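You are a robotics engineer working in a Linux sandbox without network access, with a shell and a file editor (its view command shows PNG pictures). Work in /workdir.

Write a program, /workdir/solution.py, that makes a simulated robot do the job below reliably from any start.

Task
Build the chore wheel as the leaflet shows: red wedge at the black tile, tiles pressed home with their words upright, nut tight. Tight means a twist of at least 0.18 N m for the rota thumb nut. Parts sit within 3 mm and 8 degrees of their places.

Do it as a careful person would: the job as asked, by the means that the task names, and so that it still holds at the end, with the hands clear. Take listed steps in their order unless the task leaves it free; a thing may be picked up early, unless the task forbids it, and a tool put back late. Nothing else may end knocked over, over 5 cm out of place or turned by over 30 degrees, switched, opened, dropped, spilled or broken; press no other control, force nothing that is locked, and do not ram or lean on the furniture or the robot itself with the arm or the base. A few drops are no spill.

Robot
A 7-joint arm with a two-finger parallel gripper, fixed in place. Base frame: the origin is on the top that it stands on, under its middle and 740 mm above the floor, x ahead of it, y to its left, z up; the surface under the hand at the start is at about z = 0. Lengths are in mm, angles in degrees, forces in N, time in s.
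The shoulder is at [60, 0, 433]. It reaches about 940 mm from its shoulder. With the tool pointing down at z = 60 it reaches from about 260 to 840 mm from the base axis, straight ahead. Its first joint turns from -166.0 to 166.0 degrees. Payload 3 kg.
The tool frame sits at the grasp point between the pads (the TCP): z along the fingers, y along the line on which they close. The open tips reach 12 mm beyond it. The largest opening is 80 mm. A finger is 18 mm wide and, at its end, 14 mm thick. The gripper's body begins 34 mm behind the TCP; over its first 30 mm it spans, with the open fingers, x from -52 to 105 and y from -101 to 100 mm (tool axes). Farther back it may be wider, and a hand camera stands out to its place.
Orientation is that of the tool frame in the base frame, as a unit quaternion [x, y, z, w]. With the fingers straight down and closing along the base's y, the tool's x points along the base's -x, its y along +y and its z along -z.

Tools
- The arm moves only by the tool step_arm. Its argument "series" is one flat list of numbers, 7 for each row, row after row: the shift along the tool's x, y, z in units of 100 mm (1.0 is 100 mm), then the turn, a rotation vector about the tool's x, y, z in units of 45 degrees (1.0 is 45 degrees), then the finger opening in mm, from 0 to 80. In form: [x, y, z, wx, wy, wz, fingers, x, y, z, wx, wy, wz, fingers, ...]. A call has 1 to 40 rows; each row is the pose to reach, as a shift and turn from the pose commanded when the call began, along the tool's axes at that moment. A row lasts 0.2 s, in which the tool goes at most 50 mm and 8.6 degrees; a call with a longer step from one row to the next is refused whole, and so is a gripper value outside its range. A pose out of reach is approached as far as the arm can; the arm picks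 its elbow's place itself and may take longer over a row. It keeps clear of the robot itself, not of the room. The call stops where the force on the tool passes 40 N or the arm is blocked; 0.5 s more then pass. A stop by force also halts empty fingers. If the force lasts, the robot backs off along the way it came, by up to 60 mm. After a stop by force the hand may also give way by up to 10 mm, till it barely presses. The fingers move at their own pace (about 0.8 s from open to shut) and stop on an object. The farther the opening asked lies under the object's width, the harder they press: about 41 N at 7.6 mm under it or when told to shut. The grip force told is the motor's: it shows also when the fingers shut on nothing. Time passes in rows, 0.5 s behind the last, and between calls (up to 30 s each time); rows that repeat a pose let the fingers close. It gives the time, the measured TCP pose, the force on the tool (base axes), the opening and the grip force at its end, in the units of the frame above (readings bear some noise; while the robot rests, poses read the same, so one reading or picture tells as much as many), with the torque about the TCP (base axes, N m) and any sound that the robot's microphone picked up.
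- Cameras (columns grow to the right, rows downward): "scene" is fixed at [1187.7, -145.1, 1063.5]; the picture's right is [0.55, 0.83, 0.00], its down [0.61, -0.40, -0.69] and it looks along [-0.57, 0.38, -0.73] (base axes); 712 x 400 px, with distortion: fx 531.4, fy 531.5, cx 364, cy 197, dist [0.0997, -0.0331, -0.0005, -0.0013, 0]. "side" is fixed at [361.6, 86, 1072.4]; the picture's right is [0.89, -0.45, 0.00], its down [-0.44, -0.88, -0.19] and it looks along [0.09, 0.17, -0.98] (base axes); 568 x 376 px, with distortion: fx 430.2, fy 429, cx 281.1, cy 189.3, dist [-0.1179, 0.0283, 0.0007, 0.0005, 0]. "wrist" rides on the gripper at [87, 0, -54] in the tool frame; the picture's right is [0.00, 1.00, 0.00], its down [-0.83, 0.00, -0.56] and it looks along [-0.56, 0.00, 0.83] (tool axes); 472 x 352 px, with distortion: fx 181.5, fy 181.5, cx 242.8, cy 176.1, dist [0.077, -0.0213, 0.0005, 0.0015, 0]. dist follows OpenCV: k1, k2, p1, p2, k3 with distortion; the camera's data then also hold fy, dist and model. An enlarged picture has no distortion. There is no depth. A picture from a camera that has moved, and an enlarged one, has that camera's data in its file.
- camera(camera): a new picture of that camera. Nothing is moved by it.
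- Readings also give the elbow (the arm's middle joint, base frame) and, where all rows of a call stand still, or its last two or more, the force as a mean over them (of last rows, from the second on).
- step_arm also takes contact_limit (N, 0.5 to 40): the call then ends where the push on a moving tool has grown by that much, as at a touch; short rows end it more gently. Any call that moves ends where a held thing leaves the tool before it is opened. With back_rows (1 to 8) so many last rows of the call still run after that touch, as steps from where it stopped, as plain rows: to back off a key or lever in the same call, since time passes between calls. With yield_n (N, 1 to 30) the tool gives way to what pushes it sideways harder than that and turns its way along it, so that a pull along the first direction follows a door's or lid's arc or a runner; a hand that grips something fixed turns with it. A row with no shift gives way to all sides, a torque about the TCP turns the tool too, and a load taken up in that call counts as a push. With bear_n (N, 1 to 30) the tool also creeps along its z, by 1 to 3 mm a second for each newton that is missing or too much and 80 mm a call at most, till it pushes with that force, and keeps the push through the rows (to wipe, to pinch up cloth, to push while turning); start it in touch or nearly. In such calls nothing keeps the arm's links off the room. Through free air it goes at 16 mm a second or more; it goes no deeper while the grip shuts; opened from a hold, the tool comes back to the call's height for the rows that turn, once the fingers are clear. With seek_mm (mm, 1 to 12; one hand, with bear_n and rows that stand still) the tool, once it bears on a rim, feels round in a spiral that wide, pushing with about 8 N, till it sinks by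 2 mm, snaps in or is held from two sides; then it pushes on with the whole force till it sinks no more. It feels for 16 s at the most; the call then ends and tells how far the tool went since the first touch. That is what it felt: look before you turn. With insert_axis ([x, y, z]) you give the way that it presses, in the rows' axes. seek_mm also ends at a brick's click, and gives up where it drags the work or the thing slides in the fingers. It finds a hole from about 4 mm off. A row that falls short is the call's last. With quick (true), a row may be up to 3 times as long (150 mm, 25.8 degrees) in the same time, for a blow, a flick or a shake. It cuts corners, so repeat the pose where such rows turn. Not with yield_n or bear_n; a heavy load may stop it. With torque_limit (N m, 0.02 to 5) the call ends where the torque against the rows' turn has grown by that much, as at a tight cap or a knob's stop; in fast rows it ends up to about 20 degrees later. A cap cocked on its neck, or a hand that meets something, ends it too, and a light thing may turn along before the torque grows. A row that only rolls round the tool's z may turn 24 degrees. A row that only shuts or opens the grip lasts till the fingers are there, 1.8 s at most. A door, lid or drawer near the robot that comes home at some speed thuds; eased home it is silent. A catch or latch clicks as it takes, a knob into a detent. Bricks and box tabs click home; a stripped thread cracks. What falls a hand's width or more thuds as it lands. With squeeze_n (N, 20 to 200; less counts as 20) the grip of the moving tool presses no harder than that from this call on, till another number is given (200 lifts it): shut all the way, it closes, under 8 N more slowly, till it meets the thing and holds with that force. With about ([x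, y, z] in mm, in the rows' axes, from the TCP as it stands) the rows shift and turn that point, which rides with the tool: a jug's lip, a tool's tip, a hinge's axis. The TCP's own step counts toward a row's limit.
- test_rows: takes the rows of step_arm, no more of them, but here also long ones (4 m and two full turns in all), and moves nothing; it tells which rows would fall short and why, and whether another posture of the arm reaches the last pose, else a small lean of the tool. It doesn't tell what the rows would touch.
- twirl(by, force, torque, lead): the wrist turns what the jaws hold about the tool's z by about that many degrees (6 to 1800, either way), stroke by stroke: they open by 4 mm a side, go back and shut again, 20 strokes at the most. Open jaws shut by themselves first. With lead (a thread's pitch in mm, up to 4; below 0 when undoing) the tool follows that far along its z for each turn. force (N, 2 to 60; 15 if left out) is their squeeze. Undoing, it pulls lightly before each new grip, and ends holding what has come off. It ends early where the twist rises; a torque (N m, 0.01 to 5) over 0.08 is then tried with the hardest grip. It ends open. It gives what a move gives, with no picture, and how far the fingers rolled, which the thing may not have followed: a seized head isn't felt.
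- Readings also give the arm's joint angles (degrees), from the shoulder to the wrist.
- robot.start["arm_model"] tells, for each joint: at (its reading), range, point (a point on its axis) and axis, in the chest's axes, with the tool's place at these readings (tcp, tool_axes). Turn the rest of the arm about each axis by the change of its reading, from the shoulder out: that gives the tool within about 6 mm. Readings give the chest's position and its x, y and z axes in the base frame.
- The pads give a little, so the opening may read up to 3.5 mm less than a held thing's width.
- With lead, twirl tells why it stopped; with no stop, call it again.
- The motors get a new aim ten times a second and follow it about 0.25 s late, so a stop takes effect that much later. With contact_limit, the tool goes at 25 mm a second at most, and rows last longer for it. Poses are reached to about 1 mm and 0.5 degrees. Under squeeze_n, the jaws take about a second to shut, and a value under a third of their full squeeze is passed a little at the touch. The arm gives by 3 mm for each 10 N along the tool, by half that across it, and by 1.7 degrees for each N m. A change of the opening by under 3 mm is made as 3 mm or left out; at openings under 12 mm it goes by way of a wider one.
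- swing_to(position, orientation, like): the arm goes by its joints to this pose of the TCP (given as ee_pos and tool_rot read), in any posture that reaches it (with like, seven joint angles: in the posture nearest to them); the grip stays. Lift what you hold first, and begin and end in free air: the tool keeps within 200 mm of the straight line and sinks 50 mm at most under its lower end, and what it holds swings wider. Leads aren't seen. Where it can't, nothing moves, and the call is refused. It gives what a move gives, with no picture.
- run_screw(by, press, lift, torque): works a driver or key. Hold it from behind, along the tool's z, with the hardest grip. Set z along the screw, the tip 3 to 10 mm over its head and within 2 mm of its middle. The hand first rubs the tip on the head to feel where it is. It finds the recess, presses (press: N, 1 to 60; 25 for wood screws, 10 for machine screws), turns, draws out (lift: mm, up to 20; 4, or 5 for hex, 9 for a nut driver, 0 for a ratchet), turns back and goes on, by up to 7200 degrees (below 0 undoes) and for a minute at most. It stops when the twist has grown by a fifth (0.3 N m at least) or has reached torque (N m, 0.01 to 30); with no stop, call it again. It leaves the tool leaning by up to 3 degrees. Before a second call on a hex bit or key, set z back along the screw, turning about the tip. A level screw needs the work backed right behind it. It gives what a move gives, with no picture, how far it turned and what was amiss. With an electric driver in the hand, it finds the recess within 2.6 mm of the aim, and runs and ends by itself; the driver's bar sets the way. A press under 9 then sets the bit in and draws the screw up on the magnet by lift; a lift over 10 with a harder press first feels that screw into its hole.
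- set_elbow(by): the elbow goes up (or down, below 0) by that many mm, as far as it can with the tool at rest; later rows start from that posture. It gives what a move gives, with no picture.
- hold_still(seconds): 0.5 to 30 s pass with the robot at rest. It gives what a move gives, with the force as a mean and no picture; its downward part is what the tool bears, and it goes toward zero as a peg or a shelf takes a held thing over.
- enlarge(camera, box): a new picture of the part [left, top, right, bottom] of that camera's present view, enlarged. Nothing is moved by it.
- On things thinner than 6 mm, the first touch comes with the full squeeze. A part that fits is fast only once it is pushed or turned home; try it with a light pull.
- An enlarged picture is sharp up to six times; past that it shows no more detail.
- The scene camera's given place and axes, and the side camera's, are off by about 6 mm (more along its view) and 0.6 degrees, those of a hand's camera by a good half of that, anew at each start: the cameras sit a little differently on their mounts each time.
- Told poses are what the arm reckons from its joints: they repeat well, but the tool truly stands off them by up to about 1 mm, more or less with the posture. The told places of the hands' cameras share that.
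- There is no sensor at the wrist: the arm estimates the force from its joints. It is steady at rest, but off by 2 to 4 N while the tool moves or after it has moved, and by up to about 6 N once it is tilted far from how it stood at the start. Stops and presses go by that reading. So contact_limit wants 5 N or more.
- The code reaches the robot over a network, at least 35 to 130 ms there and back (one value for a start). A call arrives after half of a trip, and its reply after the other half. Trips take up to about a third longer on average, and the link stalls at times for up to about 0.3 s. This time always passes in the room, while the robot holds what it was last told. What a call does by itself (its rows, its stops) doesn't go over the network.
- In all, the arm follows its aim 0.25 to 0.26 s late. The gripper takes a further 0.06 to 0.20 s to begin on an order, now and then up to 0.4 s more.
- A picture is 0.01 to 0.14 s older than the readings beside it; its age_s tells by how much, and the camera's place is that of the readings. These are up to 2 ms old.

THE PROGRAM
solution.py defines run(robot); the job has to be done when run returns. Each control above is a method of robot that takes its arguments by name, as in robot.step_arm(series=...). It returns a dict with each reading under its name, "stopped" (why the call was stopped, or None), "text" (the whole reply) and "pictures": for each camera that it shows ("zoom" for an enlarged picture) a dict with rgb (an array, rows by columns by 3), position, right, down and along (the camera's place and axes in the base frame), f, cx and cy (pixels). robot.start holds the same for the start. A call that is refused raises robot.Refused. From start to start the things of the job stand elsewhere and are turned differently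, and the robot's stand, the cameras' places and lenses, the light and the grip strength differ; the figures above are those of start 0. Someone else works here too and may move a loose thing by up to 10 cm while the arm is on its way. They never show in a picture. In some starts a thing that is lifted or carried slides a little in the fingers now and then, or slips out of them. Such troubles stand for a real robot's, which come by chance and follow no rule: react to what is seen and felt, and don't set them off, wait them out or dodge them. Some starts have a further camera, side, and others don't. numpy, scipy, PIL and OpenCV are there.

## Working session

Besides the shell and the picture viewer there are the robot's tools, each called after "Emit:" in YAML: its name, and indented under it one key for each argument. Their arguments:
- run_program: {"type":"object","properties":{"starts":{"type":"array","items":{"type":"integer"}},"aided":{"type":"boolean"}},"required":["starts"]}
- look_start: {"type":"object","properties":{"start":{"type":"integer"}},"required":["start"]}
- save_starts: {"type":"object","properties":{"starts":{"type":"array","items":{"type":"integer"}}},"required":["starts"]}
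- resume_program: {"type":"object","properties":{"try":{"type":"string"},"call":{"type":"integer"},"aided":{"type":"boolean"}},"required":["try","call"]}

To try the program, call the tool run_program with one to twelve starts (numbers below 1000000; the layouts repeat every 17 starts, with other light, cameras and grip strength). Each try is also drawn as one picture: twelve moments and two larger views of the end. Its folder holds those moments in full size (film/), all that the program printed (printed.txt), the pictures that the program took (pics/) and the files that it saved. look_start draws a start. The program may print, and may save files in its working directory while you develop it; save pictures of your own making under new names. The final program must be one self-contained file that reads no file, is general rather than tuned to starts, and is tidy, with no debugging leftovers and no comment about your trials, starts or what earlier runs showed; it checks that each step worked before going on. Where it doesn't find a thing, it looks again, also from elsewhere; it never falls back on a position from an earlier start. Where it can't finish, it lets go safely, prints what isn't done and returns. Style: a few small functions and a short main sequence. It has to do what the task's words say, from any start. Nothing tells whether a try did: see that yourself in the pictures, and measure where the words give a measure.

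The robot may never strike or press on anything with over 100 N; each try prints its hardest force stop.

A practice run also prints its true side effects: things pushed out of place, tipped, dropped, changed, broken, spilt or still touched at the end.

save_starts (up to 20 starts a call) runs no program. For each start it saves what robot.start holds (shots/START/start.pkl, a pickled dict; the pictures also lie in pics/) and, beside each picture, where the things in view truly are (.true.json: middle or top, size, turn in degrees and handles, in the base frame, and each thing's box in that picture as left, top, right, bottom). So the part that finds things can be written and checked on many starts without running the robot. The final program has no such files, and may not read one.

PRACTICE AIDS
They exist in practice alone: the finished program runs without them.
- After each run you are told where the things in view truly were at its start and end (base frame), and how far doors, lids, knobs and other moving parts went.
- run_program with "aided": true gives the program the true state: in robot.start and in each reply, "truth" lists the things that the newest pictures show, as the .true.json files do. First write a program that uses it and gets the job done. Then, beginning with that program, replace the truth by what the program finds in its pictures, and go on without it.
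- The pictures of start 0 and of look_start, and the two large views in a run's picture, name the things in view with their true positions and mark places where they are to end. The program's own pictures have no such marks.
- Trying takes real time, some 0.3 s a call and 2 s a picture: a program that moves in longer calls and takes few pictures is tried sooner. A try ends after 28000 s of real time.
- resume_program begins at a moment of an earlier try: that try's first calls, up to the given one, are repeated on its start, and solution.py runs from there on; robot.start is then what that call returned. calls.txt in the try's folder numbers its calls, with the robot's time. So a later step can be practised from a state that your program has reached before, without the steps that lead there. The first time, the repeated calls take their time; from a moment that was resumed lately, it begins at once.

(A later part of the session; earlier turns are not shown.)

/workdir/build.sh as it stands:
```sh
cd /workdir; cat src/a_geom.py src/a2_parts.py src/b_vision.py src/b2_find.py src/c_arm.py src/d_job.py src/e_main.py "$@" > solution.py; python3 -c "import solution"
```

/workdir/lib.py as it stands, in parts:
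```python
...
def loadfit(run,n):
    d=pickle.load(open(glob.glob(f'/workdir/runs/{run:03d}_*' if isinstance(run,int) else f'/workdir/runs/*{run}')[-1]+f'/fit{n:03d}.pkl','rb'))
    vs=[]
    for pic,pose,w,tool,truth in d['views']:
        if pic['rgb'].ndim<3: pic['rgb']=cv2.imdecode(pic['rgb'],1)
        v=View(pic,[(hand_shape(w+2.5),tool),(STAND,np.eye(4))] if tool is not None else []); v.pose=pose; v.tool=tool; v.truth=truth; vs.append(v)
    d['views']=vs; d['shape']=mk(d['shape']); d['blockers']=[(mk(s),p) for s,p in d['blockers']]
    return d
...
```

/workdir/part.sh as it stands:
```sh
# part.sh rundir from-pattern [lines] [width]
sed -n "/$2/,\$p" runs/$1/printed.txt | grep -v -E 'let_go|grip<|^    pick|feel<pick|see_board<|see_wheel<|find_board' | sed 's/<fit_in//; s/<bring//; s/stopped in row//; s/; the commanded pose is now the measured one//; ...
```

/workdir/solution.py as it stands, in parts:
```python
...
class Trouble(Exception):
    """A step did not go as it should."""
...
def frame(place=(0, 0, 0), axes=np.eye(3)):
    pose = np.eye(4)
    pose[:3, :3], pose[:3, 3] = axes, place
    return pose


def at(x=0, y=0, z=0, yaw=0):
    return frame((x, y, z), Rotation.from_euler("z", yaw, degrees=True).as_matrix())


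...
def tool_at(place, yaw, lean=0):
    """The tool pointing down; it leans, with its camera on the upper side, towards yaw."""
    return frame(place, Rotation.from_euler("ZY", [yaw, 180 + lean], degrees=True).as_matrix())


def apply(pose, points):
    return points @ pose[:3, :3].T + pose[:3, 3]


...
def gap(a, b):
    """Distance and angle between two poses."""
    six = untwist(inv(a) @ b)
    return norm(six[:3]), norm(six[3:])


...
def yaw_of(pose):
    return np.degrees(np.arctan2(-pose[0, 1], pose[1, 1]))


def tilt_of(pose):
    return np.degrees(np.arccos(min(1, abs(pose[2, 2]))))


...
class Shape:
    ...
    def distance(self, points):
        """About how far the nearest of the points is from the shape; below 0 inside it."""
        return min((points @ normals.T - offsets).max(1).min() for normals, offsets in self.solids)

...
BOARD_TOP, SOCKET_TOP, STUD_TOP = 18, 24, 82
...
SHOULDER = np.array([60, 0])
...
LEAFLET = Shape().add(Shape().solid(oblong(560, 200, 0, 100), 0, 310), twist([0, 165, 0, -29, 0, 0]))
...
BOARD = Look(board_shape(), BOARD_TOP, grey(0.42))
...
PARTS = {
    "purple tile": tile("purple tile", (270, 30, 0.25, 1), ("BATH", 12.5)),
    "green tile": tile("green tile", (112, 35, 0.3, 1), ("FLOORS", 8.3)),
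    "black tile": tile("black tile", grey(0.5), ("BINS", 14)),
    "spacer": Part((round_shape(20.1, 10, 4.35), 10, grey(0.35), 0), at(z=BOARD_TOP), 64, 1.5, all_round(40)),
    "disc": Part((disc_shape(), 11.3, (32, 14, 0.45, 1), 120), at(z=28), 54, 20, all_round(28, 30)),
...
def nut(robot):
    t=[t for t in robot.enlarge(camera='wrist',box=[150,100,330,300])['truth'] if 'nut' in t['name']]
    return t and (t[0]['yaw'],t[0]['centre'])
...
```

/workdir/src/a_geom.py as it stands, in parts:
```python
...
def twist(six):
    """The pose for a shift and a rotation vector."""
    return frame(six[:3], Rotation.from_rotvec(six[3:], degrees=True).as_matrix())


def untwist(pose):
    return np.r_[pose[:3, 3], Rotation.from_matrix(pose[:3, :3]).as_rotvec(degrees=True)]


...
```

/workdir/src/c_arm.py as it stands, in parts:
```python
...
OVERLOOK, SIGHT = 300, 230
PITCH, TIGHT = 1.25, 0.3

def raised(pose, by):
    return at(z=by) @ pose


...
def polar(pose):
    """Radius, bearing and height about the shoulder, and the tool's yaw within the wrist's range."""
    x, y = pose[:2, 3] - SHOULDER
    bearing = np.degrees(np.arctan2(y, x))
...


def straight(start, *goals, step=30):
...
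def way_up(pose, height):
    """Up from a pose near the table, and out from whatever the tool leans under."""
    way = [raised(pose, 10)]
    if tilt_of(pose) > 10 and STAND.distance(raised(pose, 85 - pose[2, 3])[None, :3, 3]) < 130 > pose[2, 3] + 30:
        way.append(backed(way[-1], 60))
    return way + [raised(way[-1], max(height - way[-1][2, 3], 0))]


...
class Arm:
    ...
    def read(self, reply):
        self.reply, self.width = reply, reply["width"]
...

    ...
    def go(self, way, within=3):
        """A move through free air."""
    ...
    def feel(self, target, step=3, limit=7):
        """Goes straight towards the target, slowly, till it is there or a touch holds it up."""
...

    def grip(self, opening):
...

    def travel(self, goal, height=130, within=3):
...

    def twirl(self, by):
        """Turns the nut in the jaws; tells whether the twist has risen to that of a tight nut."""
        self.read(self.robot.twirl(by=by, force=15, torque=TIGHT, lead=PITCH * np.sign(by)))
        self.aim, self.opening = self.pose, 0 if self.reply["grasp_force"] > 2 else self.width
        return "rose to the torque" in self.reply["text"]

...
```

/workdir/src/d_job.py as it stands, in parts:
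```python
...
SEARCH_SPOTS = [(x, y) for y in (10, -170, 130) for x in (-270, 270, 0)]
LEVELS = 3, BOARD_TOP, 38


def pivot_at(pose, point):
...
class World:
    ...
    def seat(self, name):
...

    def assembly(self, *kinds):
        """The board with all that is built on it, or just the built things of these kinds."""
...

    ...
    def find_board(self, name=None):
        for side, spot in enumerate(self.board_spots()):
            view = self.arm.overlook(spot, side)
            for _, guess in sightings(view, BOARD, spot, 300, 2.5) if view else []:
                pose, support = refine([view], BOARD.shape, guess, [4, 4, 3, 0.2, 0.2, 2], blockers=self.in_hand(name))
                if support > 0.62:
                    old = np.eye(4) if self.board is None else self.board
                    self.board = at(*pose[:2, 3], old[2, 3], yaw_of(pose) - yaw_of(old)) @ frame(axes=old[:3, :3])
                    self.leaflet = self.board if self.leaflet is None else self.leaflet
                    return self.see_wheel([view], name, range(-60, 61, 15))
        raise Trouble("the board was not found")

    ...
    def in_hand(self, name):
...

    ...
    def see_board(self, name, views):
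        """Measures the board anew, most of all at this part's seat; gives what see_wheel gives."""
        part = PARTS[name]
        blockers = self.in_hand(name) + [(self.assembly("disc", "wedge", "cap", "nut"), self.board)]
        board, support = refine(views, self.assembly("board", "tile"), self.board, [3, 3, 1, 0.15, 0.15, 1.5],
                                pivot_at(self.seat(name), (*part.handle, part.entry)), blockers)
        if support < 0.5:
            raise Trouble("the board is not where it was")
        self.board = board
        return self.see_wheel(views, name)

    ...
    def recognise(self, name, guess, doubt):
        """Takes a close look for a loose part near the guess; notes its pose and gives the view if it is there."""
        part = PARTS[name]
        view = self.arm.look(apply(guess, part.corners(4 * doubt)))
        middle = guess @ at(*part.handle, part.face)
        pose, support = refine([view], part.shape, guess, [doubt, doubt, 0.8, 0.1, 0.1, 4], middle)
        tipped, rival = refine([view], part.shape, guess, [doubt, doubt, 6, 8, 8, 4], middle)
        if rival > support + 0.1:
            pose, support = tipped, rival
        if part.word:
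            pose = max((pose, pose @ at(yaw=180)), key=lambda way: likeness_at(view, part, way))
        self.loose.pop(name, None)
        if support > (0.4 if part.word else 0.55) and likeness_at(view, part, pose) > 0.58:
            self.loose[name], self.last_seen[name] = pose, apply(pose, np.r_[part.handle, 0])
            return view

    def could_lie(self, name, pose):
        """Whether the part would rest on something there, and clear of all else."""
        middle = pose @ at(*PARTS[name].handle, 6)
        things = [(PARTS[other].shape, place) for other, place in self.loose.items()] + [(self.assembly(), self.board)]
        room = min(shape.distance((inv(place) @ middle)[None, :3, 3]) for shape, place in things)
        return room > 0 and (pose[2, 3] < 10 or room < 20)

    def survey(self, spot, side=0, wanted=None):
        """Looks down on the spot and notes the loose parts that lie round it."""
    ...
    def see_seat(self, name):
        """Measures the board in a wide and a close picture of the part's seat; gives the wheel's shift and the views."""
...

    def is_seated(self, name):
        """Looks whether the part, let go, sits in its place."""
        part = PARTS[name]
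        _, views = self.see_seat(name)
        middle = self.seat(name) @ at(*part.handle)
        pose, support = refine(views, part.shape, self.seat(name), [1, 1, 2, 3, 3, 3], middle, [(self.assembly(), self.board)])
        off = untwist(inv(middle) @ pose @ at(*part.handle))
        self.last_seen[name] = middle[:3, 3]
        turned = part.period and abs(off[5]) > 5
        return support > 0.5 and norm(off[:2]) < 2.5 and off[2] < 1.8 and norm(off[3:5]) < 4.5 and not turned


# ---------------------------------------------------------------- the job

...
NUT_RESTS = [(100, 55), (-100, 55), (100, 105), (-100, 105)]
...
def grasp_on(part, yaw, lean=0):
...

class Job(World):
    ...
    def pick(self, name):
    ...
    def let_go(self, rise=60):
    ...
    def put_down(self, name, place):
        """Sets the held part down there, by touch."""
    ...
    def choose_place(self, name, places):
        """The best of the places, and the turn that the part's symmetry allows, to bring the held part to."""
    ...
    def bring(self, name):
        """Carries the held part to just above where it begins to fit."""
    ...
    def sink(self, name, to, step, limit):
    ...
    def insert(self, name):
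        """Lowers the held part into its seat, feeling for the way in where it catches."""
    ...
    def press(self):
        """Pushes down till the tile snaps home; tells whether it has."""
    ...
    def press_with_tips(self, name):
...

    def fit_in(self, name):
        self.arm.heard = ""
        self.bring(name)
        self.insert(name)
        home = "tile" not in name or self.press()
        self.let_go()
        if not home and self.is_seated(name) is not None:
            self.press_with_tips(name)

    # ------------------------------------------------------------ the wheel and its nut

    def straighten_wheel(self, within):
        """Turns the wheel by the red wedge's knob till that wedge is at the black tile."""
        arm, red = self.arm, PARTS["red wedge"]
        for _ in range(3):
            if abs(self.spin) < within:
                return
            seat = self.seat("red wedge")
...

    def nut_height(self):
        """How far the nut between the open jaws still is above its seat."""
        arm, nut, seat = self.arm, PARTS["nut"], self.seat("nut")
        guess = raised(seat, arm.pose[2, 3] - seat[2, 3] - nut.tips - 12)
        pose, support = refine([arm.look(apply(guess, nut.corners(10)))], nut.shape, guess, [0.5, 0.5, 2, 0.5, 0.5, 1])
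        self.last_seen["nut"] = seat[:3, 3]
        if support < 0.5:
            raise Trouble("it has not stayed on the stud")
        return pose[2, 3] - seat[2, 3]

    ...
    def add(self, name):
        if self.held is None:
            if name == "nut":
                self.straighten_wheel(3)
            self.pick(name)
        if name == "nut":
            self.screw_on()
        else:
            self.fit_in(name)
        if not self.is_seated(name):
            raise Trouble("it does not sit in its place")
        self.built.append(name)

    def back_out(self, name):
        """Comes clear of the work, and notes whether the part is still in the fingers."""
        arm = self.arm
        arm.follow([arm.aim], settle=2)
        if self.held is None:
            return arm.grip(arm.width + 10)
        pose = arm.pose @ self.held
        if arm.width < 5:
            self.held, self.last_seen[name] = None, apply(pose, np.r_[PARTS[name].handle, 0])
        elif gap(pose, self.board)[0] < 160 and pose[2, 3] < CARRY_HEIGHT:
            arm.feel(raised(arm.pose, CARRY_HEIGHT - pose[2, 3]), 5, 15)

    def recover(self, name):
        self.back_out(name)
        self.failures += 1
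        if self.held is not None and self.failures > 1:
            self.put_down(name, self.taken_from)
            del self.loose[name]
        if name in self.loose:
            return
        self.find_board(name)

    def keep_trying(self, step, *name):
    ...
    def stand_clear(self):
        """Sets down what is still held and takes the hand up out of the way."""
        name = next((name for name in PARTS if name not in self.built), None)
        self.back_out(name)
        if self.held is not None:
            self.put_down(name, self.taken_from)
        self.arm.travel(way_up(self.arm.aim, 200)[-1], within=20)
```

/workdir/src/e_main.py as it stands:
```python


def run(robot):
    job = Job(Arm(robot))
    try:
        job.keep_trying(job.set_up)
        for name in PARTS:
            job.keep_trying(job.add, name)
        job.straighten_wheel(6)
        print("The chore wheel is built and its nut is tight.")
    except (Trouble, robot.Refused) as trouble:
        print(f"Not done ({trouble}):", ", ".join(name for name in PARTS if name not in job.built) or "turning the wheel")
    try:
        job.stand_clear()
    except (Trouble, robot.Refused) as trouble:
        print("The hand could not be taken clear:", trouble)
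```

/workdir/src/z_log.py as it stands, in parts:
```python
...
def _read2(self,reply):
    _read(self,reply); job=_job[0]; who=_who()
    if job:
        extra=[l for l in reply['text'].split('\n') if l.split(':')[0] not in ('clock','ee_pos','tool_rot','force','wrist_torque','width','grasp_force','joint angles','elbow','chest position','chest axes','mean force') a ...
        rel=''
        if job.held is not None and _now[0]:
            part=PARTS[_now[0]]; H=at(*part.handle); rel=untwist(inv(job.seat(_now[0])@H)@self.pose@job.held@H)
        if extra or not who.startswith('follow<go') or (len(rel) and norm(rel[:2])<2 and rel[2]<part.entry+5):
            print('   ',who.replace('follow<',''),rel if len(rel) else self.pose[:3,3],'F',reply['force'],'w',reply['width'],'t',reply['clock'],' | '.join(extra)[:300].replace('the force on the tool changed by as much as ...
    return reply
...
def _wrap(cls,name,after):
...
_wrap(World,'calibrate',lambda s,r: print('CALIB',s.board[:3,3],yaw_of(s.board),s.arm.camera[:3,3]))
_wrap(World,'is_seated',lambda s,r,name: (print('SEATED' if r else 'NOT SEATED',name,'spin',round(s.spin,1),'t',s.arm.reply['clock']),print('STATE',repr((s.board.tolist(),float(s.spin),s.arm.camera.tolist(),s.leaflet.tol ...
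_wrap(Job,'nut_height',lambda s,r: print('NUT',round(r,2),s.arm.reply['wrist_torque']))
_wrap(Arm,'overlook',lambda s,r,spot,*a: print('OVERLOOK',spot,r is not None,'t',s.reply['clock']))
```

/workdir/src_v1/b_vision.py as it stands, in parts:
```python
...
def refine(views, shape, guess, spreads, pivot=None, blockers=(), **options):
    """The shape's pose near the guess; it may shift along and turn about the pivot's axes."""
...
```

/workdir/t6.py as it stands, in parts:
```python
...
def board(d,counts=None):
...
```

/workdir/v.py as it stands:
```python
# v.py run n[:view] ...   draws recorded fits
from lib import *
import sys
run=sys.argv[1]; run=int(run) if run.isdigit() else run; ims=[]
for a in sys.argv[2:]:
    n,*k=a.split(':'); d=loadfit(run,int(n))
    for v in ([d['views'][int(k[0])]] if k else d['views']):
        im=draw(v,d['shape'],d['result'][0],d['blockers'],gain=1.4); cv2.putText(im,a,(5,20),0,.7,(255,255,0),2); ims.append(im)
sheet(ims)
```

Emit:
resume_program:
  try: "020_start46"
  call: 322
  aided: true

```text
start 46: the program ran to its end; ended at 774 s after 21 calls; force stops 0; side effects: none; picture: runs/024_start46/film.png
truly, at the start (base frame, mm): rota board middle [251.0, -242.0, 41.0], turned -97.0 degrees; nylon spacer middle [188.0, -23.0, 9.0], turned 90.0 degrees; rota disc middle [315.0, 45.0, 23.0], turned -90.0 degrees; hub cap middle [188.0, 113.0, 17.0], turned 90.0 degrees; red room wedge middle [184.0, -486.0, 17.0], turned -90.0 degrees; yellow room wedge middle [346.0, -486.0, 17.0], turned -90.0 degrees; blue room wedge middle [265.0, -486.0, 17.0], turned -90.0 degrees; rota thumb nut middle [188.0, 45.0, 12.0], turned 90.0 degrees; black bins tile middle [179.0, -596.0, 13.0], turned 0.0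 degrees; green floors tile middle [351.0, -596.0, 13.0], turned 0.0 degrees; purple bath tile middle [265.0, -596.0, 13.0], turned 0.0 degrees; chore wheel leaflet middle [543.0, -284.0, 133.0], turned -87.0 degrees; hulled strawberry middle [740.0, -400.0, 187.0], turned 90.0 degrees; green t-shirt middle [538.0, 129.0, 46.0], its own corners (two of the hem, then the upper outer ends) [[637.0, 86.0, 2.0], [605.0, 105.0, 2.0], [635.0, 169.0, 31.0], [635.0, 155.0, 4.0]], the middle of its top edge [480.0, 150.0, 79.0], 12% lying open; grey disc tray middle [270.0, 45.0, 6.0], turned -90.0 degrees; hulled strawberry middle [790.0, -400.0, 187.0], turned 90.0 degrees
truly, at the end (base frame, mm): rota board middle [253.0, -239.0, 41.0], turned -105.0 degrees; nylon spacer middle [234.0, -234.0, 23.0], turned -15.0 degrees; rota disc middle [234.0, -233.0, 47.0], turned -107.0 degrees; hub cap middle [234.0, -234.0, 58.0], turned -1.0 degrees; red room wedge middle [272.0, -245.0, 46.0], turned -107.0 degrees; yellow room wedge middle [205.0, -261.0, 46.0], turned 134.0 degrees; blue room wedge middle [225.0, -194.0, 46.0], turned 14.0 degrees; rota thumb nut middle [234.0, -233.0, 79.0], turned 140.0 degrees; black bins tile middle [328.0, -259.0, 27.0], turned -106.0 degrees; green floors tile middle [142.0, -305.0, 27.0], turned -106.0 degrees; purple bath tile middle [192.0, -124.0, 27.0], turned -106.0 degrees; grey disc tray middle [270.0, 45.0, 6.0], turned -90.0 degrees; chore wheel leaflet middle [543.0, -284.0, 133.0], turned -87.0 degrees; grey piece tray middle [264.0, -526.0, 6.0], turned -90.0 degrees; blue network plug middle [447.0, -568.0, 7.0], turned 113.0 degrees; blue network plug middle [447.0, -608.0, 7.0], turned -61.0 degrees
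(-26.0, [232.0, -238.0, 80.0]) [-18.1, 26.7, -16.9, 155.0, 101.9, 7.6, 99.5]
0.07 (169.0, [232.0, -237.0, 79.0]) [232.5, -236.5, 90.6] -164 [102.3, 6.0, 27.2] [0.21, -0.15, -0.21] 673.1 : 165.0 | strokes: 5 | stopped: the twist at the wrist rose to the torque asked for 
0.12 (168.0, [232.0, -237.0, 79.0]) [232.7, -236.4, 90.4] -165 [102.1, 6.0, 28.9] [0.2, -0.26, -0.11] 685.6 : 2.0 | strokes: 2 | stopped: the twist at the wrist rose to the torque asked for 
0.18 (160.0, [232.0, -237.0, 79.0]) [233.2, -236.4, 90.3] 176 [102.4, 4.9, 47.6] [0.22, -0.12, -0.01] 699.0 : 2.0 | strokes: 2 | stopped: the twist at the wrist rose to the torque asked for 
0.24 (153.0, [232.0, -237.0, 79.0]) [233.3, -236.5, 90.1] 170 [101.7, 4.6, 53.8] [0.04, -0.08, -0.12] 711.7 : 1.0 | strokes: 2 | stopped: the twist at the wrist rose to the torque asked for 
0.3 (149.0, [233.0, -236.0, 79.0]) [233.9, -236.0, 89.7] 164 [100.9, 4.3, 60.7] [0.15, -0.35, -0.11] 724.3 : 1.0 | strokes: 2 | stopped: the twist at the wrist rose to the torque asked for 
0.3 (145.0, [233.0, -235.0, 79.0]) [234.2, -235.6, 89.4] 157 [100.6, 3.9, 67.8] [-0.27, -0.23, -0.05] 736.7 : 1.0 | strokes: 2 | stopped: the twist at the wrist rose to the torque asked for 
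0.4 (144.0, [232.0, -235.0, 79.0]) [232.6, -237.1, 89.5] 97 [108.1, -2.9, 115.8] [0.24, -0.12, -0.08] 743.8 : 60.0 | strokes: 1 
0.5 (140.0, [234.0, -234.0, 79.0]) [234.4, -234.9, 90.6] 98 [121.9, -6.6, 98.5] [0.23, -0.08, -0.13] 759.1 : 60.0 | strokes: 2 
0.65 (140.0, [234.0, -233.0, 79.0]) [234.7, -233.9, 90.9] 99 [120.5, -7.0, 98.6] [0.16, -0.09, -0.09] 774.3 : 60.0 | strokes: 2
```

```bash
cd /workdir && python3 v.py 020_start46 139 142 144:1 147 153 154
```

```text
(no output)
```

View /tmp/m.jpg

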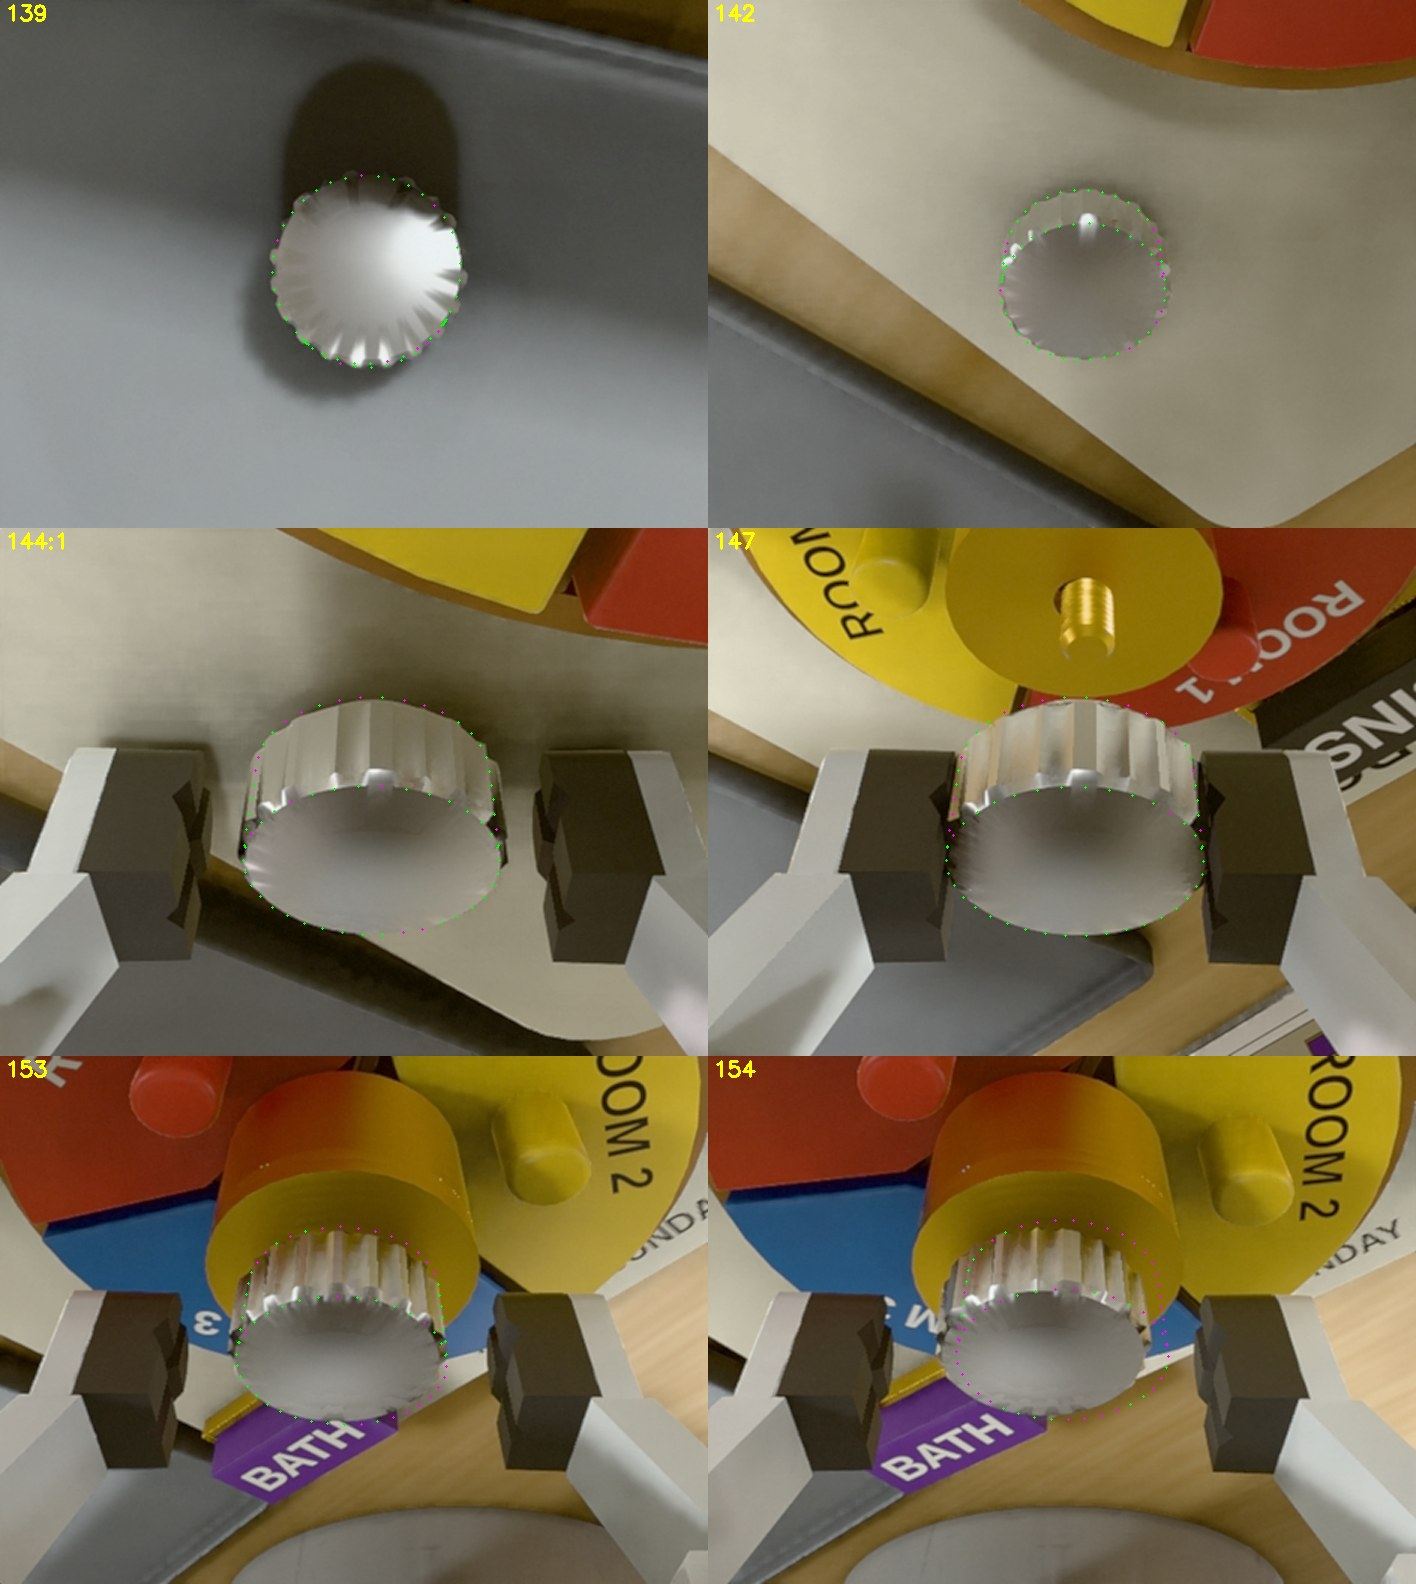

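```bash
cd /workdir && cat > t40.py <<'EOF'
from lib import *
import re,sys
for run in sys.argv[1:]:
    L=open(f'runs/{run}/printed.txt').read().split('\n')
    for i,l in enumerate(L):
        m=re.match(r'\s+\[(\d+)\] is_seated',l)
        if not m: continue
        d=loadfit(run,int(m[1])); name=L[i+1][:22]
        def test(off):
            g=d['pivot']@twist(off)@inv(d['pivot'])@d['guess']; pv=d['pivot']@twist(off)
            p0,s0=refine(d['views'],d['shape'],g,[.6,.6,.3,.4,.4,1.5],pv,d['blockers'])
            p1,s1=refine(d['views'],d['shape'],g,[1.5,1.5,2.5,3,3,3],pv,d['blockers'])
            o=lambda p: untwist(inv(pv)@p@inv(g)@pv)
            return s0,s1,o(p0),o(p1)
        s0,s1,o0,o1=test(np.zeros(6))
        print(m[1],name,round(s0,2),round(s1,2),o0[:3].round(1),o1.round(1),'| 3 high %.2f %.2f'%test(np.array([0,0,-3,0,0,0]))[:2],'| tilted %.2f %.2f'%test(np.array([0,0,-2.5,5,0,0]))[:2])
EOF
python3 t40.py 020_start34 020_start46
```

```text
36 SEATED purple tile spi 0.95 0.95 [-0.2 -0.1  0.4] [-0.2 -0.1  0.6  1.   0.3  0.5] | 3 high 0.89 0.95 | tilted 0.87 0.95
47 SEATED green tile spin 0.88 0.88 [-0.1 -0.1  0.4] [ 0.   0.   0.7  1.1 -0.4 -0.2] | 3 high 0.82 0.88 | tilted 0.81 0.88
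58 SEATED black tile spin 0.9 0.91 [-0.1  0.1  0.4] [-0.1  0.3  0.5  1.5  0.  -0.5] | 3 high 0.86 0.91 | tilted 0.52 0.91
69 SEATED spacer spin 0 t 0.98 0.98 [ 0.5 -0.2 -0.1] [ 0.7 -0.  -0.5  1.  -0.7  0. ] | 3 high 0.95 0.98 | tilted 0.95 0.98
80 SEATED disc spin 0 t 2 0.75 0.75 [ 0.6 -0.  -0.1] [ 0.6 -0.  -0.1  0.1 -0.  -0. ] | 3 high 0.71 0.75 | tilted 0.60 0.75
94 SEATED blue wedge spin 0.81 0.82 [ 0.  -0.   0.5] [-0.  -0.8  1.5 -0.9 -0.5 -0.5] | 3 high 0.77 0.82 | tilted 0.68 0.82
108 NOT SEATED yellow wedg 0.76 0.78 [-0.4 -0.5  0.9] [-0.4 -1.2  2.   1.5  0.3  1.3] | 3 high 0.68 0.78 | tilted 0.70 0.78
156 SEATED yellow wedge sp 0.88 0.88 [-0.3 -0.5  0.1] [-0.3 -0.5  0.  -0.2 -0.4  0.5] | 3 high 0.85 0.88 | tilted 0.67 0.88
170 SEATED red wedge spin  0.79 0.8 [-0.7  0.4  0.6] [-0.7 -0.1  1.2  0.5 -1.1 -0.6] | 3 high 0.74 0.80 | tilted 0.76 0.80
184 SEATED cap spin -10.1  0.83 0.9 [0.6 1.  0.6] [ 1.6  1.1  1.3  0.8 -4.  -0.4] | 3 high 0.72 0.89 | tilted 0.83 0.90
207 NOT SEATED nut spin -0 0.68 0.72 [-0.4 -0.5 -0.1] [-1.  -1.2  1.2  2.3 -3.7 -0. ] | 3 high 0.67 0.68 | tilted 0.64 0.71
36 SEATED purple tile spi 0.91 0.92 [ 0.1 -2.  -0.1] [ 0.2 -1.8 -0.2  1.  -0.3  0.4] | 3 high 0.87 0.92 | tilted 0.88 0.92
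47 SEATED green tile spin 0.91 0.92 [-0.2 -0.3  1. ] [-0.2 -0.5  1.5  1.2 -0.3 -0.3] | 3 high 0.75 0.92 | tilted 0.77 0.92
58 SEATED black tile spin 0.86 0.87 [-0.1  0.2  0.3] [-0.1  0.4  0.3  1.6  0.4  0.3] | 3 high 0.82 0.86 | tilted 0.52 0.87
69 SEATED spacer spin 0 t 0.97 0.98 [0.3 0.2 0. ] [ 0.4  0.  -0.  -1.6 -0.8 -0.1] | 3 high 0.93 0.98 | tilted 0.92 0.97
80 SEATED disc spin 0 t 2 0.78 0.78 [-0.1  0.  -0.1] [-0.1  0.1 -0.2  0.1  0.   0.1] | 3 high 0.74 0.78 | tilted 0.62 0.78
94 SEATED blue wedge spin 0.78 0.79 [0.8 0.2 0.3] [ 1.1 -0.4  1.1 -0.7  1.6  1.1] | 3 high 0.75 0.79 | tilted 0.64 0.78
110 SEATED yellow wedge sp 0.82 0.82 [-0.3 -0.1  0.5] [-0.3 -0.3  0.8  1.   0.3  0.8] | 3 high 0.77 0.82 | tilted 0.76 0.82
124 SEATED red wedge spin  0.76 0.77 [-0.4  0.1  0.6] [-0.3  0.6  0.1  2.7  0.4  0.1] | 3 high 0.72 0.77 | tilted 0.76 0.77
138 SEATED cap spin -1.2 t 0.76 0.77 [0.4 0.1 0.4] [ 0.5  0.   0.8 -0.  -0.8  0.3] | 3 high 0.70 0.77 | tilted 0.83 0.85
```

```bash
cd /workdir && grep -E "press|sink<insert" runs/020_start46/printed.txt | head -16 | cut -c1-190; echo; grep -h -B6 -A3 "left the tool" runs/01[0-3]*/printed.txt runs/00[69]*/printed.txt | cut -c1-200 | head -60; sh part.sh 020_start34 "NOT SEATED yellow" 62 170
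```

```text
    press<fit_in [-0.23 -0.58  0.55  0.87 -0.11 -0.22] F [0.8, -0.4, -2.2] w 55.0 t 145.3 heard: snap | stopped in row 7: touch

    feel<pick  F [0.3, -0.7, 3.2] w 23.8 
    pick  F [0.4, -0.5, 2.4] w 23.8 
  [62] pick [-0.01 -0.24  0.53  0.06 -0.01  0.03] 0.81
    grip<pick  F [0.3, -0.8, 2.7] w 12.9 
  [63] see_held<pick [ 0.16  0.76 -0.07  0.12 -0.38  0.19] 0.82
  [64] see_held<pick [ 0.23  0.77 -0.12  0.15 -0.54  0.23] 0.82
    go<travel [ -72.63 -273.99   66.51    0.06   -0.66 -115.48] F [1.2, -0.1, 3.6] w 0.0 stopped in row 5: the held thing left the tool; the commanded pose is now the measured one
Traceback (most recent call last):
--
    ~~~~~~~~~~~^^^^^^^^^^^^^^^^^^
  File "solution.py", line 579, in travel
    self.arm.go(route(self.arm.aim, goal, height))
    ~~~~~~~~~~~^^^^^^^^^^^^^^^^^^^^^^^^^^^^^^^^^^^
  File "solution.py", line 501, in go
    raise Trouble(stopped)
<run_path>.Trouble: stopped in row 5: the held thing left the tool; the commanded pose is now the measured one
--
    ~~~~~~~~~~~^^^^^^^^^^^^^^^^^^^^^^^^^^^^^^^^^^^^^^^^^^^^^^^^^^^^^^^^^^^^
  File "solution.py", line 522, in travel
    self.arm.go(self.route(self.arm.aim, goal, height))
    ~~~~~~~~~~~^^^^^^^^^^^^^^^^^^^^^^^^^^^^^^^^^^^^^^^^
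  File "solution.py", line 450, in go
    raise Trouble(stopped or "the arm fell short")
<run_path>.Trouble: stopped in row 19: the held thing left the tool; the commanded pose is now the measured one
NOT SEATED yellow wedge spin -2.0 t 344.6
yellow wedge - it does not sit in its place
    back_out<recover [416.6 276.8 115.9] F [1.1, -0.6, 0.6] w 79.8 t 346.5 
OVERLOOK [386.59 296.21   0.  ] True t 355.0
BOARD [386.6  296.51   0.27] -3.969865817041437 spin -2.1943985073530796
OVERLOOK [415.36 275.33   0.  ] True t 359.5
  [119] recognise<survey<find [-0.75 -0.21  1.19  0.01  0.   -3.5 ] 0.51
  [120] recognise<survey<find [-0.59  0.03 14.76  0.64 -0.8  -0.89] 0.92
SEEN yellow wedge (([415.32, 275.9 ,  32.76]), (-125.9), (1.0), (1.0))
GRASP yellow wedge yaw -90 lean 0 13 [450.1   37.87  56.76 144.1 ] t 359.5
  [121] recognise<pick [ 0.78 -0.85  1.1  -0.03  0.04  0.44] 0.76
  [122] recognise<pick [ 0.91 -0.91  0.99 -0.68  0.72 -0.02] 0.77
SEEN yellow wedge (([414.17, 275.79,  33.86]), (-125.5), (1.0), (1.0))
  [123] pick [ 0.21 -0.08 -0.08 -0.08  0.1   0.22] 0.65
  [126] see_held [ 0.29 -0.14 -0.32  0.46  0.81  0.06] 0.74
  [127] see_held [ 0.42 -0.07 -0.54  0.58  1.17  0.21] 0.75
    go [-0.63 -0.26  9.14 -0.15  0.15 -0.2 ] F [0.4, -0.3, -0.5] w 12.8 t 386.0 
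    go [-0.63 -0.26  9.04 -0.15  0.15  0.31] F [0.2, 0.5, -0.3] w 12.8 t 387.4 
    go [ 0.51 -0.38  8.94 -0.15  0.15  0.31] F [1.2, 1.0, 0.1] w 12.8 t 388.9 
    feel<sink [-0.35  0.74  4.84 -0.18  0.26  0.31] F [0.3, 1.3, 1.3] w 13.0 t 391.1  8: touch
    feel<sink [ 0.72 -0.14  4.74 -0.15  0.15  0.16] F [-0.3, 0.3, -0.6] w 12.8 t 392.9  5: touch
    feel<sink [ 0.1  -0.05  4.84 -0.34 -0.02  0.31] F [0.6, 0.6, 1.1] w 12.8 t 394.4  4: touch
  [130] see_held<insert [ 0.04  0.02 -0.23  0.26 -2.04 -0.09] 0.65
  [131] see_held<insert [ 1.06  0.19 -0.92 -0.12 -2.23 -1.18] 0.67
    insert [ 2.96  2.71  3.5  -2.6   1.    0.84] F [-4.1, 2.4, 5.6] w 13.0 t 411.9 the tool went since the first touch: [1.3, -4.8, -0.7]
  [132] see_held<insert [ 0.1  -0.23 -0.23 -0.35  1.3   1.23] 0.55
  [133] see_held<insert [-0.43  0.    0.23  1.08  1.49  3.08] 0.6
    feel<sink [ 3.12  3.57  3.71 -1.6   0.92 -0.37] F [-2.5, 0.7, 2.1] w 13.0 t 413.5  3: touch
yellow wedge - it does not go in
    back_out<recover [ 3.42  3.49  4.31 -1.72  0.53 -0.73] F [-3.1, 1.3, 2.2] w 13.0 t 414.7 
    feel<back_out [ 2.64  4.53 65.31 -1.55 -0.02 -1.46] F [-0.9, -0.6, -0.6] w 12.8 t 417.9 
OVERLOOK [386.09 296.45   0.  ] True t 426.5
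BOARD [385.92 295.57   0.68] -3.8106474550401184 spin -5.963097027711992
  [146] see_held [ 0.16 -2.38  1.08 -0.07 -1.77  1.65] 0.59
  [147] see_held [-1.2   0.48  2.98 -0.5  -1.94  6.32] 0.77
    go [ 0.03  0.84  8.9  -0.38  0.02 -0.07] F [0.8, -0.6, -0.4] w 12.8 t 442.2 
    feel<sink [-0.95  1.13  3.5  -0.38  0.02 -0.07] F [-0.7, -0.8, 1.0] w 12.8 t 444.6  8: touch
    feel<sink [-0.08  0.92  3.5  -0.49 -0.03 -0.07] F [0.4, -1.3, 0.4] w 12.8 t 446.2  4: touch
  [150] see_held<insert [ 0.14 -0.18 -0.52 -0.96 -1.93  0.3 ] 0.59
  [151] see_held<insert [ 0.35 -0.29 -0.26 -1.23 -3.48 -0.17] 0.6
    insert [ 0.    0.99 -0.13 -1.94 -0.35  1.17] F [0.0, -2.2, 0.3] w 12.8 t 458.4 the tool went since the first touch: [-0.1, -0.6, -3.9] |  2: it sank and bears again, 
  [152] see_held<insert [-0.31 -0.12  0.13 -0.04 -0.38  0.28] 0.71
  [153] see_held<insert [-0.42 -0.17  0.31 -0.09 -0.68  0.19] 0.71
    feel<sink [-0.25  0.29 -0.26 -2.32 -0.44  0.89] F [-0.6, -1.2, 2.0] w 12.8 t 460.1  3: touch
  [156] is_seated [-0.3  -0.53  0.03 -0.22 -0.37  0.45] 0.88
SEATED yellow wedge spin -10.1 t 465.5
GRASP red wedge yaw 90 lean 0 13 [616.97  22.49  27.89  86.28] t 465.5
  [157] recognise<pick [-0.16  0.72  0.49  0.01 -0.01  0.21] 0.92
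  [158] recognise<pick [-0.21  0.69  0.52  0.09 -0.28  0.06] 0.92
SEEN red wedge (([629.94, 236.7 ,   4.37]), (-3.5), (0.0), (1.0))
  [159] pick [-0.02 -0.16  0.66 -0.03 -0.    0.  ] 0.86
  [162] see_held [-0.48 -0.73  0.01  0.04 -0.16  0.3 ] 0.73
  [163] see_held [-0.61 -0.7   0.14  0.09 -0.18  0.35] 0.73
    go [-0.62  0.12  9.52  0.25 -0.41 -0.39] F [1.2, 0.7, -1.1] w 12.8 t 488.7 
    feel<sink [-0.6   0.63  0.83  0.16 -0.34 -0.39] F [-1.4, 0.9, 3.8] w 12.8 t 491.2 
  [166] see_held<insert [-0.35 -0.07  0.26 -0.05 -0.11  0.01] 0.86
  [167] see_held<insert [-0.5  -0.75  0.43 -0.74 -0.35 -0.98] 0.87
    feel<sink [-0.32  1.38  0.17  0.27 -0.29 -0.4 ] F [-2.0, 0.2, 8.5] w 12.8 t 492.5 
  [170] is_seated [-0.7  -0.01  1.16  0.6  -1.12 -0.6 ] 0.8
SEATED red wedge spin -10.5 t 498.5
GRASP cap yaw 90 lean 40 43 [239.46  95.43  34.31  88.3 ] t 498.5
  [171] recognise<pick [-0.19  0.52  0.51 -0.   -0.   -0.12] 0.98
```

```bash
cd /workdir && python3 - <<'EOF'
import re
def sub(path, old, new):
    s=open(path).read(); assert s.count(old)==1,(path,old,s.count(old)); open(path,'w').write(s.replace(old,new))
A='src/c_arm.py'; J='src/d_job.py'
sub(A,'PITCH, TIGHT = 1.25, 0.3','PITCH, SNUG, TIGHT = 1.25, 0.15, 0.26')
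sub(A,'''    return way + [raised(way[-1], max(height - way[-1][2, 3], 0))]
''','''    radius, bearing, low, _ = polar(way[-1])
    outward = at(*max(0, 350 - radius) * at(yaw=bearing)[:2, 0] * (height > 180 and tilt_of(pose) < 10))
    return way + [raised(way[-1], max(min(height, 165) - low, 0)), outward @ raised(way[-1], max(height - low, 0))]
''')
sub(A,'''    def twirl(self, by):
        """Turns the nut in the jaws; tells whether the twist has risen to that of a tight nut."""
        self.read(self.robot.twirl(by=by, force=15, torque=TIGHT, lead=PITCH * np.sign(by)))
''','''    def unwind(self):
        """Rises, and swings wrist and elbow back into their easy posture, with the tool pointing down."""
        self.go(straight(self.aim, *way_up(self.aim, 165)), within=25)
        radius, bearing, height, _ = polar(self.aim)
        goal = tool_at((*SHOULDER + np.clip(radius, 320, 620) * at(yaw=bearing)[:2, 0], min(height, 220)), bearing)
        turn = Rotation.from_matrix(goal[:3, :3]).as_quat()
        self.read(self.robot.swing_to(position=goal[:3, 3].tolist(), orientation=turn.tolist(),
                                      like=[float(bearing), 15, 0, 140, 0, 25, 0]))
        self.aim = self.pose

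    def twirl(self, by, torque):
        """Turns the nut in the jaws; tells whether the twist has risen to the torque."""
        self.read(self.robot.twirl(by=by, force=15, torque=torque, lead=PITCH * np.sign(by)))
''')
sub(J,'''                pose, support = refine([view], BOARD.shape, guess, [4, 4, 3, 0.2, 0.2, 2], blockers=self.in_hand(name))
                if support > 0.62:
''','''                pose, support = refine([view], self.assembly("board", "tile"), guess, [4, 4, 3, 0.2, 0.2, 2],
                                       blockers=self.in_hand(name) + [(self.assembly(*WHEEL), guess)])
                if support > 0.6:
''')
sub(J,'[(self.assembly("disc", "wedge", "cap", "nut"), self.board)]','[(self.assembly(*WHEEL), self.board)]')
sub(J,'LEVELS = 3, BOARD_TOP, 38\n','LEVELS = 3, BOARD_TOP, 38\nWHEEL = "spacer", "disc", "wedge", "cap", "nut"\n')
sub(J,'''        tipped, rival = refine([view], part.shape, guess, [doubt, doubt, 6, 8, 8, 4], middle)
        if rival > support + 0.1:
            pose, support = tipped, rival
''','''        if support < 0.68:
            tipped, rival = refine([view], part.shape, guess, [doubt, doubt, 6, 8, 8, 4], middle)
            pose, support = (tipped, rival) if rival > support + 0.12 else (pose, support)
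''')
sub(J,'''        things = [(PARTS[other].shape, place) for other, place in self.loose.items()] + [(self.assembly(), self.board)]
        room = min(shape.distance((inv(place) @ middle)[None, :3, 3]) for shape, place in things)
        return room > 0 and (pose[2, 3] < 10 or room < 20)
''','''        things = [(PARTS[other].shape, place) for other, place in self.loose.items()] + [(self.assembly(), self.board)]
        room, behind = (min(shape.distance((inv(place) @ middle)[None, :3, 3]) for shape, place in some)
                        for some in (things, [(LEAFLET, self.leaflet @ at(0, 25)), (LEAFLET, self.leaflet @ at(0, 200))]))
        return min(room, behind) > 0 and (pose[2, 3] < 10 or room < 20)
''')
s=open(J).read()
a=s.index('    def is_seated'); b=s.index('# ---------------------------------------------------------------- the job')
s=s[:a]+'''    def sits(self, name, height=0, within=2):
        """Looks, from two sides if in doubt, whether the part sits that high above its seat."""
        part, views = PARTS[name], []
        for _ in range(2):
            if views:
                _, bearing, _, yaw = polar(self.arm.aim)
                self.arm.travel(tool_at((*self.last_seen[name][:2], 150), bearing + (100 if yaw < bearing + 40 else -20)))
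            views += self.see_seat(name)[1]
            guess = raised(self.seat(name), height)
            middle = guess @ at(*part.handle)
            pose, support = refine(views, part.shape, guess, [1, 1, within, 3, 3, 3], middle, [(self.assembly(), self.board)])
            off = untwist(inv(middle) @ pose @ at(*part.handle))
            self.last_seen[name] = middle[:3, 3]
            true = norm(off[3:5]) < 6 and abs(off[5]) < 5 if part.period else norm(off[3:5]) < 9
            if support > 0.5 and norm(off[:2]) < 2.6 and abs(off[2]) < within and true:
                return True
        return False


'''+s[b:]
a=s.index('    def fit_in'); b=s.index('    # ------------------------------------------------------------ the wheel and its nut')
s=s[:a]+'''    def fit_in(self, name):
        self.arm.heard = ""
        self.bring(name)
        self.insert(name)
        home = "tile" not in name or self.press()
        self.let_go()
        if not home and self.sits(name, 1, 3.5):
            self.press_with_tips(name)

'''+s[b:]
a=s.index('    def nut_height'); b=s.index('    def back_out')
s=s[:a]+'''    def reach_for_nut(self, height=0):
        """Lowers the open jaws round the nut on the stud."""
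        arm = self.arm
        goal = frame(apply(self.seat("nut"), grasp_on(PARTS["nut"], 0)[:3, 3] + [0, 0, height]), arm.aim[:3, :3])
        arm.opening = 44
        arm.go(straight(arm.aim, raised(goal, 50), raised(goal, 20), step=15))
        arm.feel(goal)

    def run_down(self):
        """Turns the nut down the stud till it is snug."""
        arm, self.held = self.arm, None
        for _ in range(4):
            if arm.twirl(1080, SNUG) or arm.width < 35:
                break
        arm.unwind()

    def screw_on(self):
        if tilt_of(self.held) > 8:
            place, turn = self.choose_place("nut", [self.board @ at(x, y, BOARD_TOP) for x, y in NUT_RESTS])
            self.put_down("nut", place @ turn)
            self.pick("nut")
        self.bring("nut")
        self.sink("nut", 6, 1.2, 7)
        self.run_down()

    def unscrew(self):
        """Takes a nut that sticks on the stud off again, and keeps it in the fingers."""
        arm = self.arm
        self.reach_for_nut(6)
        for _ in range(4):
            if arm.opening:
                arm.twirl(-1080, TIGHT)
        self.held = inv(arm.pose) @ frame(apply(arm.pose, np.array([0, 0, 12 + PARTS["nut"].tips])))

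    def tighten(self):
        """Tightens the snug nut in short turns, so that the board cannot be turned far along."""
        arm, before = self.arm, self.board
        for _ in range(5):
            self.reach_for_nut()
            tight = arm.twirl(25, TIGHT if gap(before, self.board)[1] < 6 else (SNUG + TIGHT) / 2)
            arm.unwind()
            self.see_seat("nut")
            if tight:
                return
            if gap(before, self.board)[1] > 15:
                break
        raise Trouble("the nut does not get tight")

    # ------------------------------------------------------------ the steps, and trying again

    def add(self, name):
        if self.held is None:
            if name == "nut":
                self.straighten_wheel(3)
            self.pick(name)
        if name == "nut":
            self.screw_on()
        else:
            self.fit_in(name)
        if not self.sits(name):
            if name == "nut" and self.sits(name, 6, 5):
                self.unscrew()
            raise Trouble("it does not sit in its place")
        self.built.append(name)

'''+s[b:]
open(J,'w').write(s)
sub(J,'''        if self.held is None:
            return arm.grip(arm.width + 10)
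''','''        if self.held is None:
            return arm.grip(max(arm.opening, arm.width + 10 * (arm.opening < arm.width)))
''')
sub(J,'''        if name in self.loose:
            return
        self.find_board(name)
''','''        self.arm.unwind()
        if name not in self.loose:
            self.find_board(name)
''')
sub(J,'''        self.arm.travel(way_up(self.arm.aim, 200)[-1], within=20)''','''        self.arm.unwind()''')
sub('src/e_main.py','''        job.straighten_wheel(6)
''','''        job.tighten()
''')
L='src/z_log.py'
sub(L,"_wrap(World,'is_seated',lambda s,r,name: (","_wrap(World,'sits',lambda s,r,name,*a: (")
sub(L,"_wrap(Job,'nut_height',lambda s,r: print('NUT',round(r,2),s.arm.reply['wrist_torque']))\n","_wrap(Job,'tighten',lambda s,r: print('TIGHT',s.board[:3,3],round(yaw_of(s.board),1),'spin',round(s.spin,1)))\n")
sub(L,"'w',reply['width'],'t'","'w',reply['width'],'j',[round(reply['joint angles'][k]) for k in (2,4,5,6)],'t'")
EOF
sh build.sh src/z_log.py; grep -n "def assembly" -A8 solution.py
```

```text
700:    def assembly(self, *kinds):
701-        """The board with all that is built on it, or just the built things of these kinds."""
702-        shape = Shape().add(BOARD.shape, np.eye(4)) if not kinds or "board" in kinds else Shape()
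703-        for name in self.built:
704-            if not kinds or name.split()[-1] in kinds:
705-                shape.add(PARTS[name].shape, inv(self.board) @ self.seat(name))
706-        return shape
707-
708-    def clearance(self, tool, opening, skip):
```

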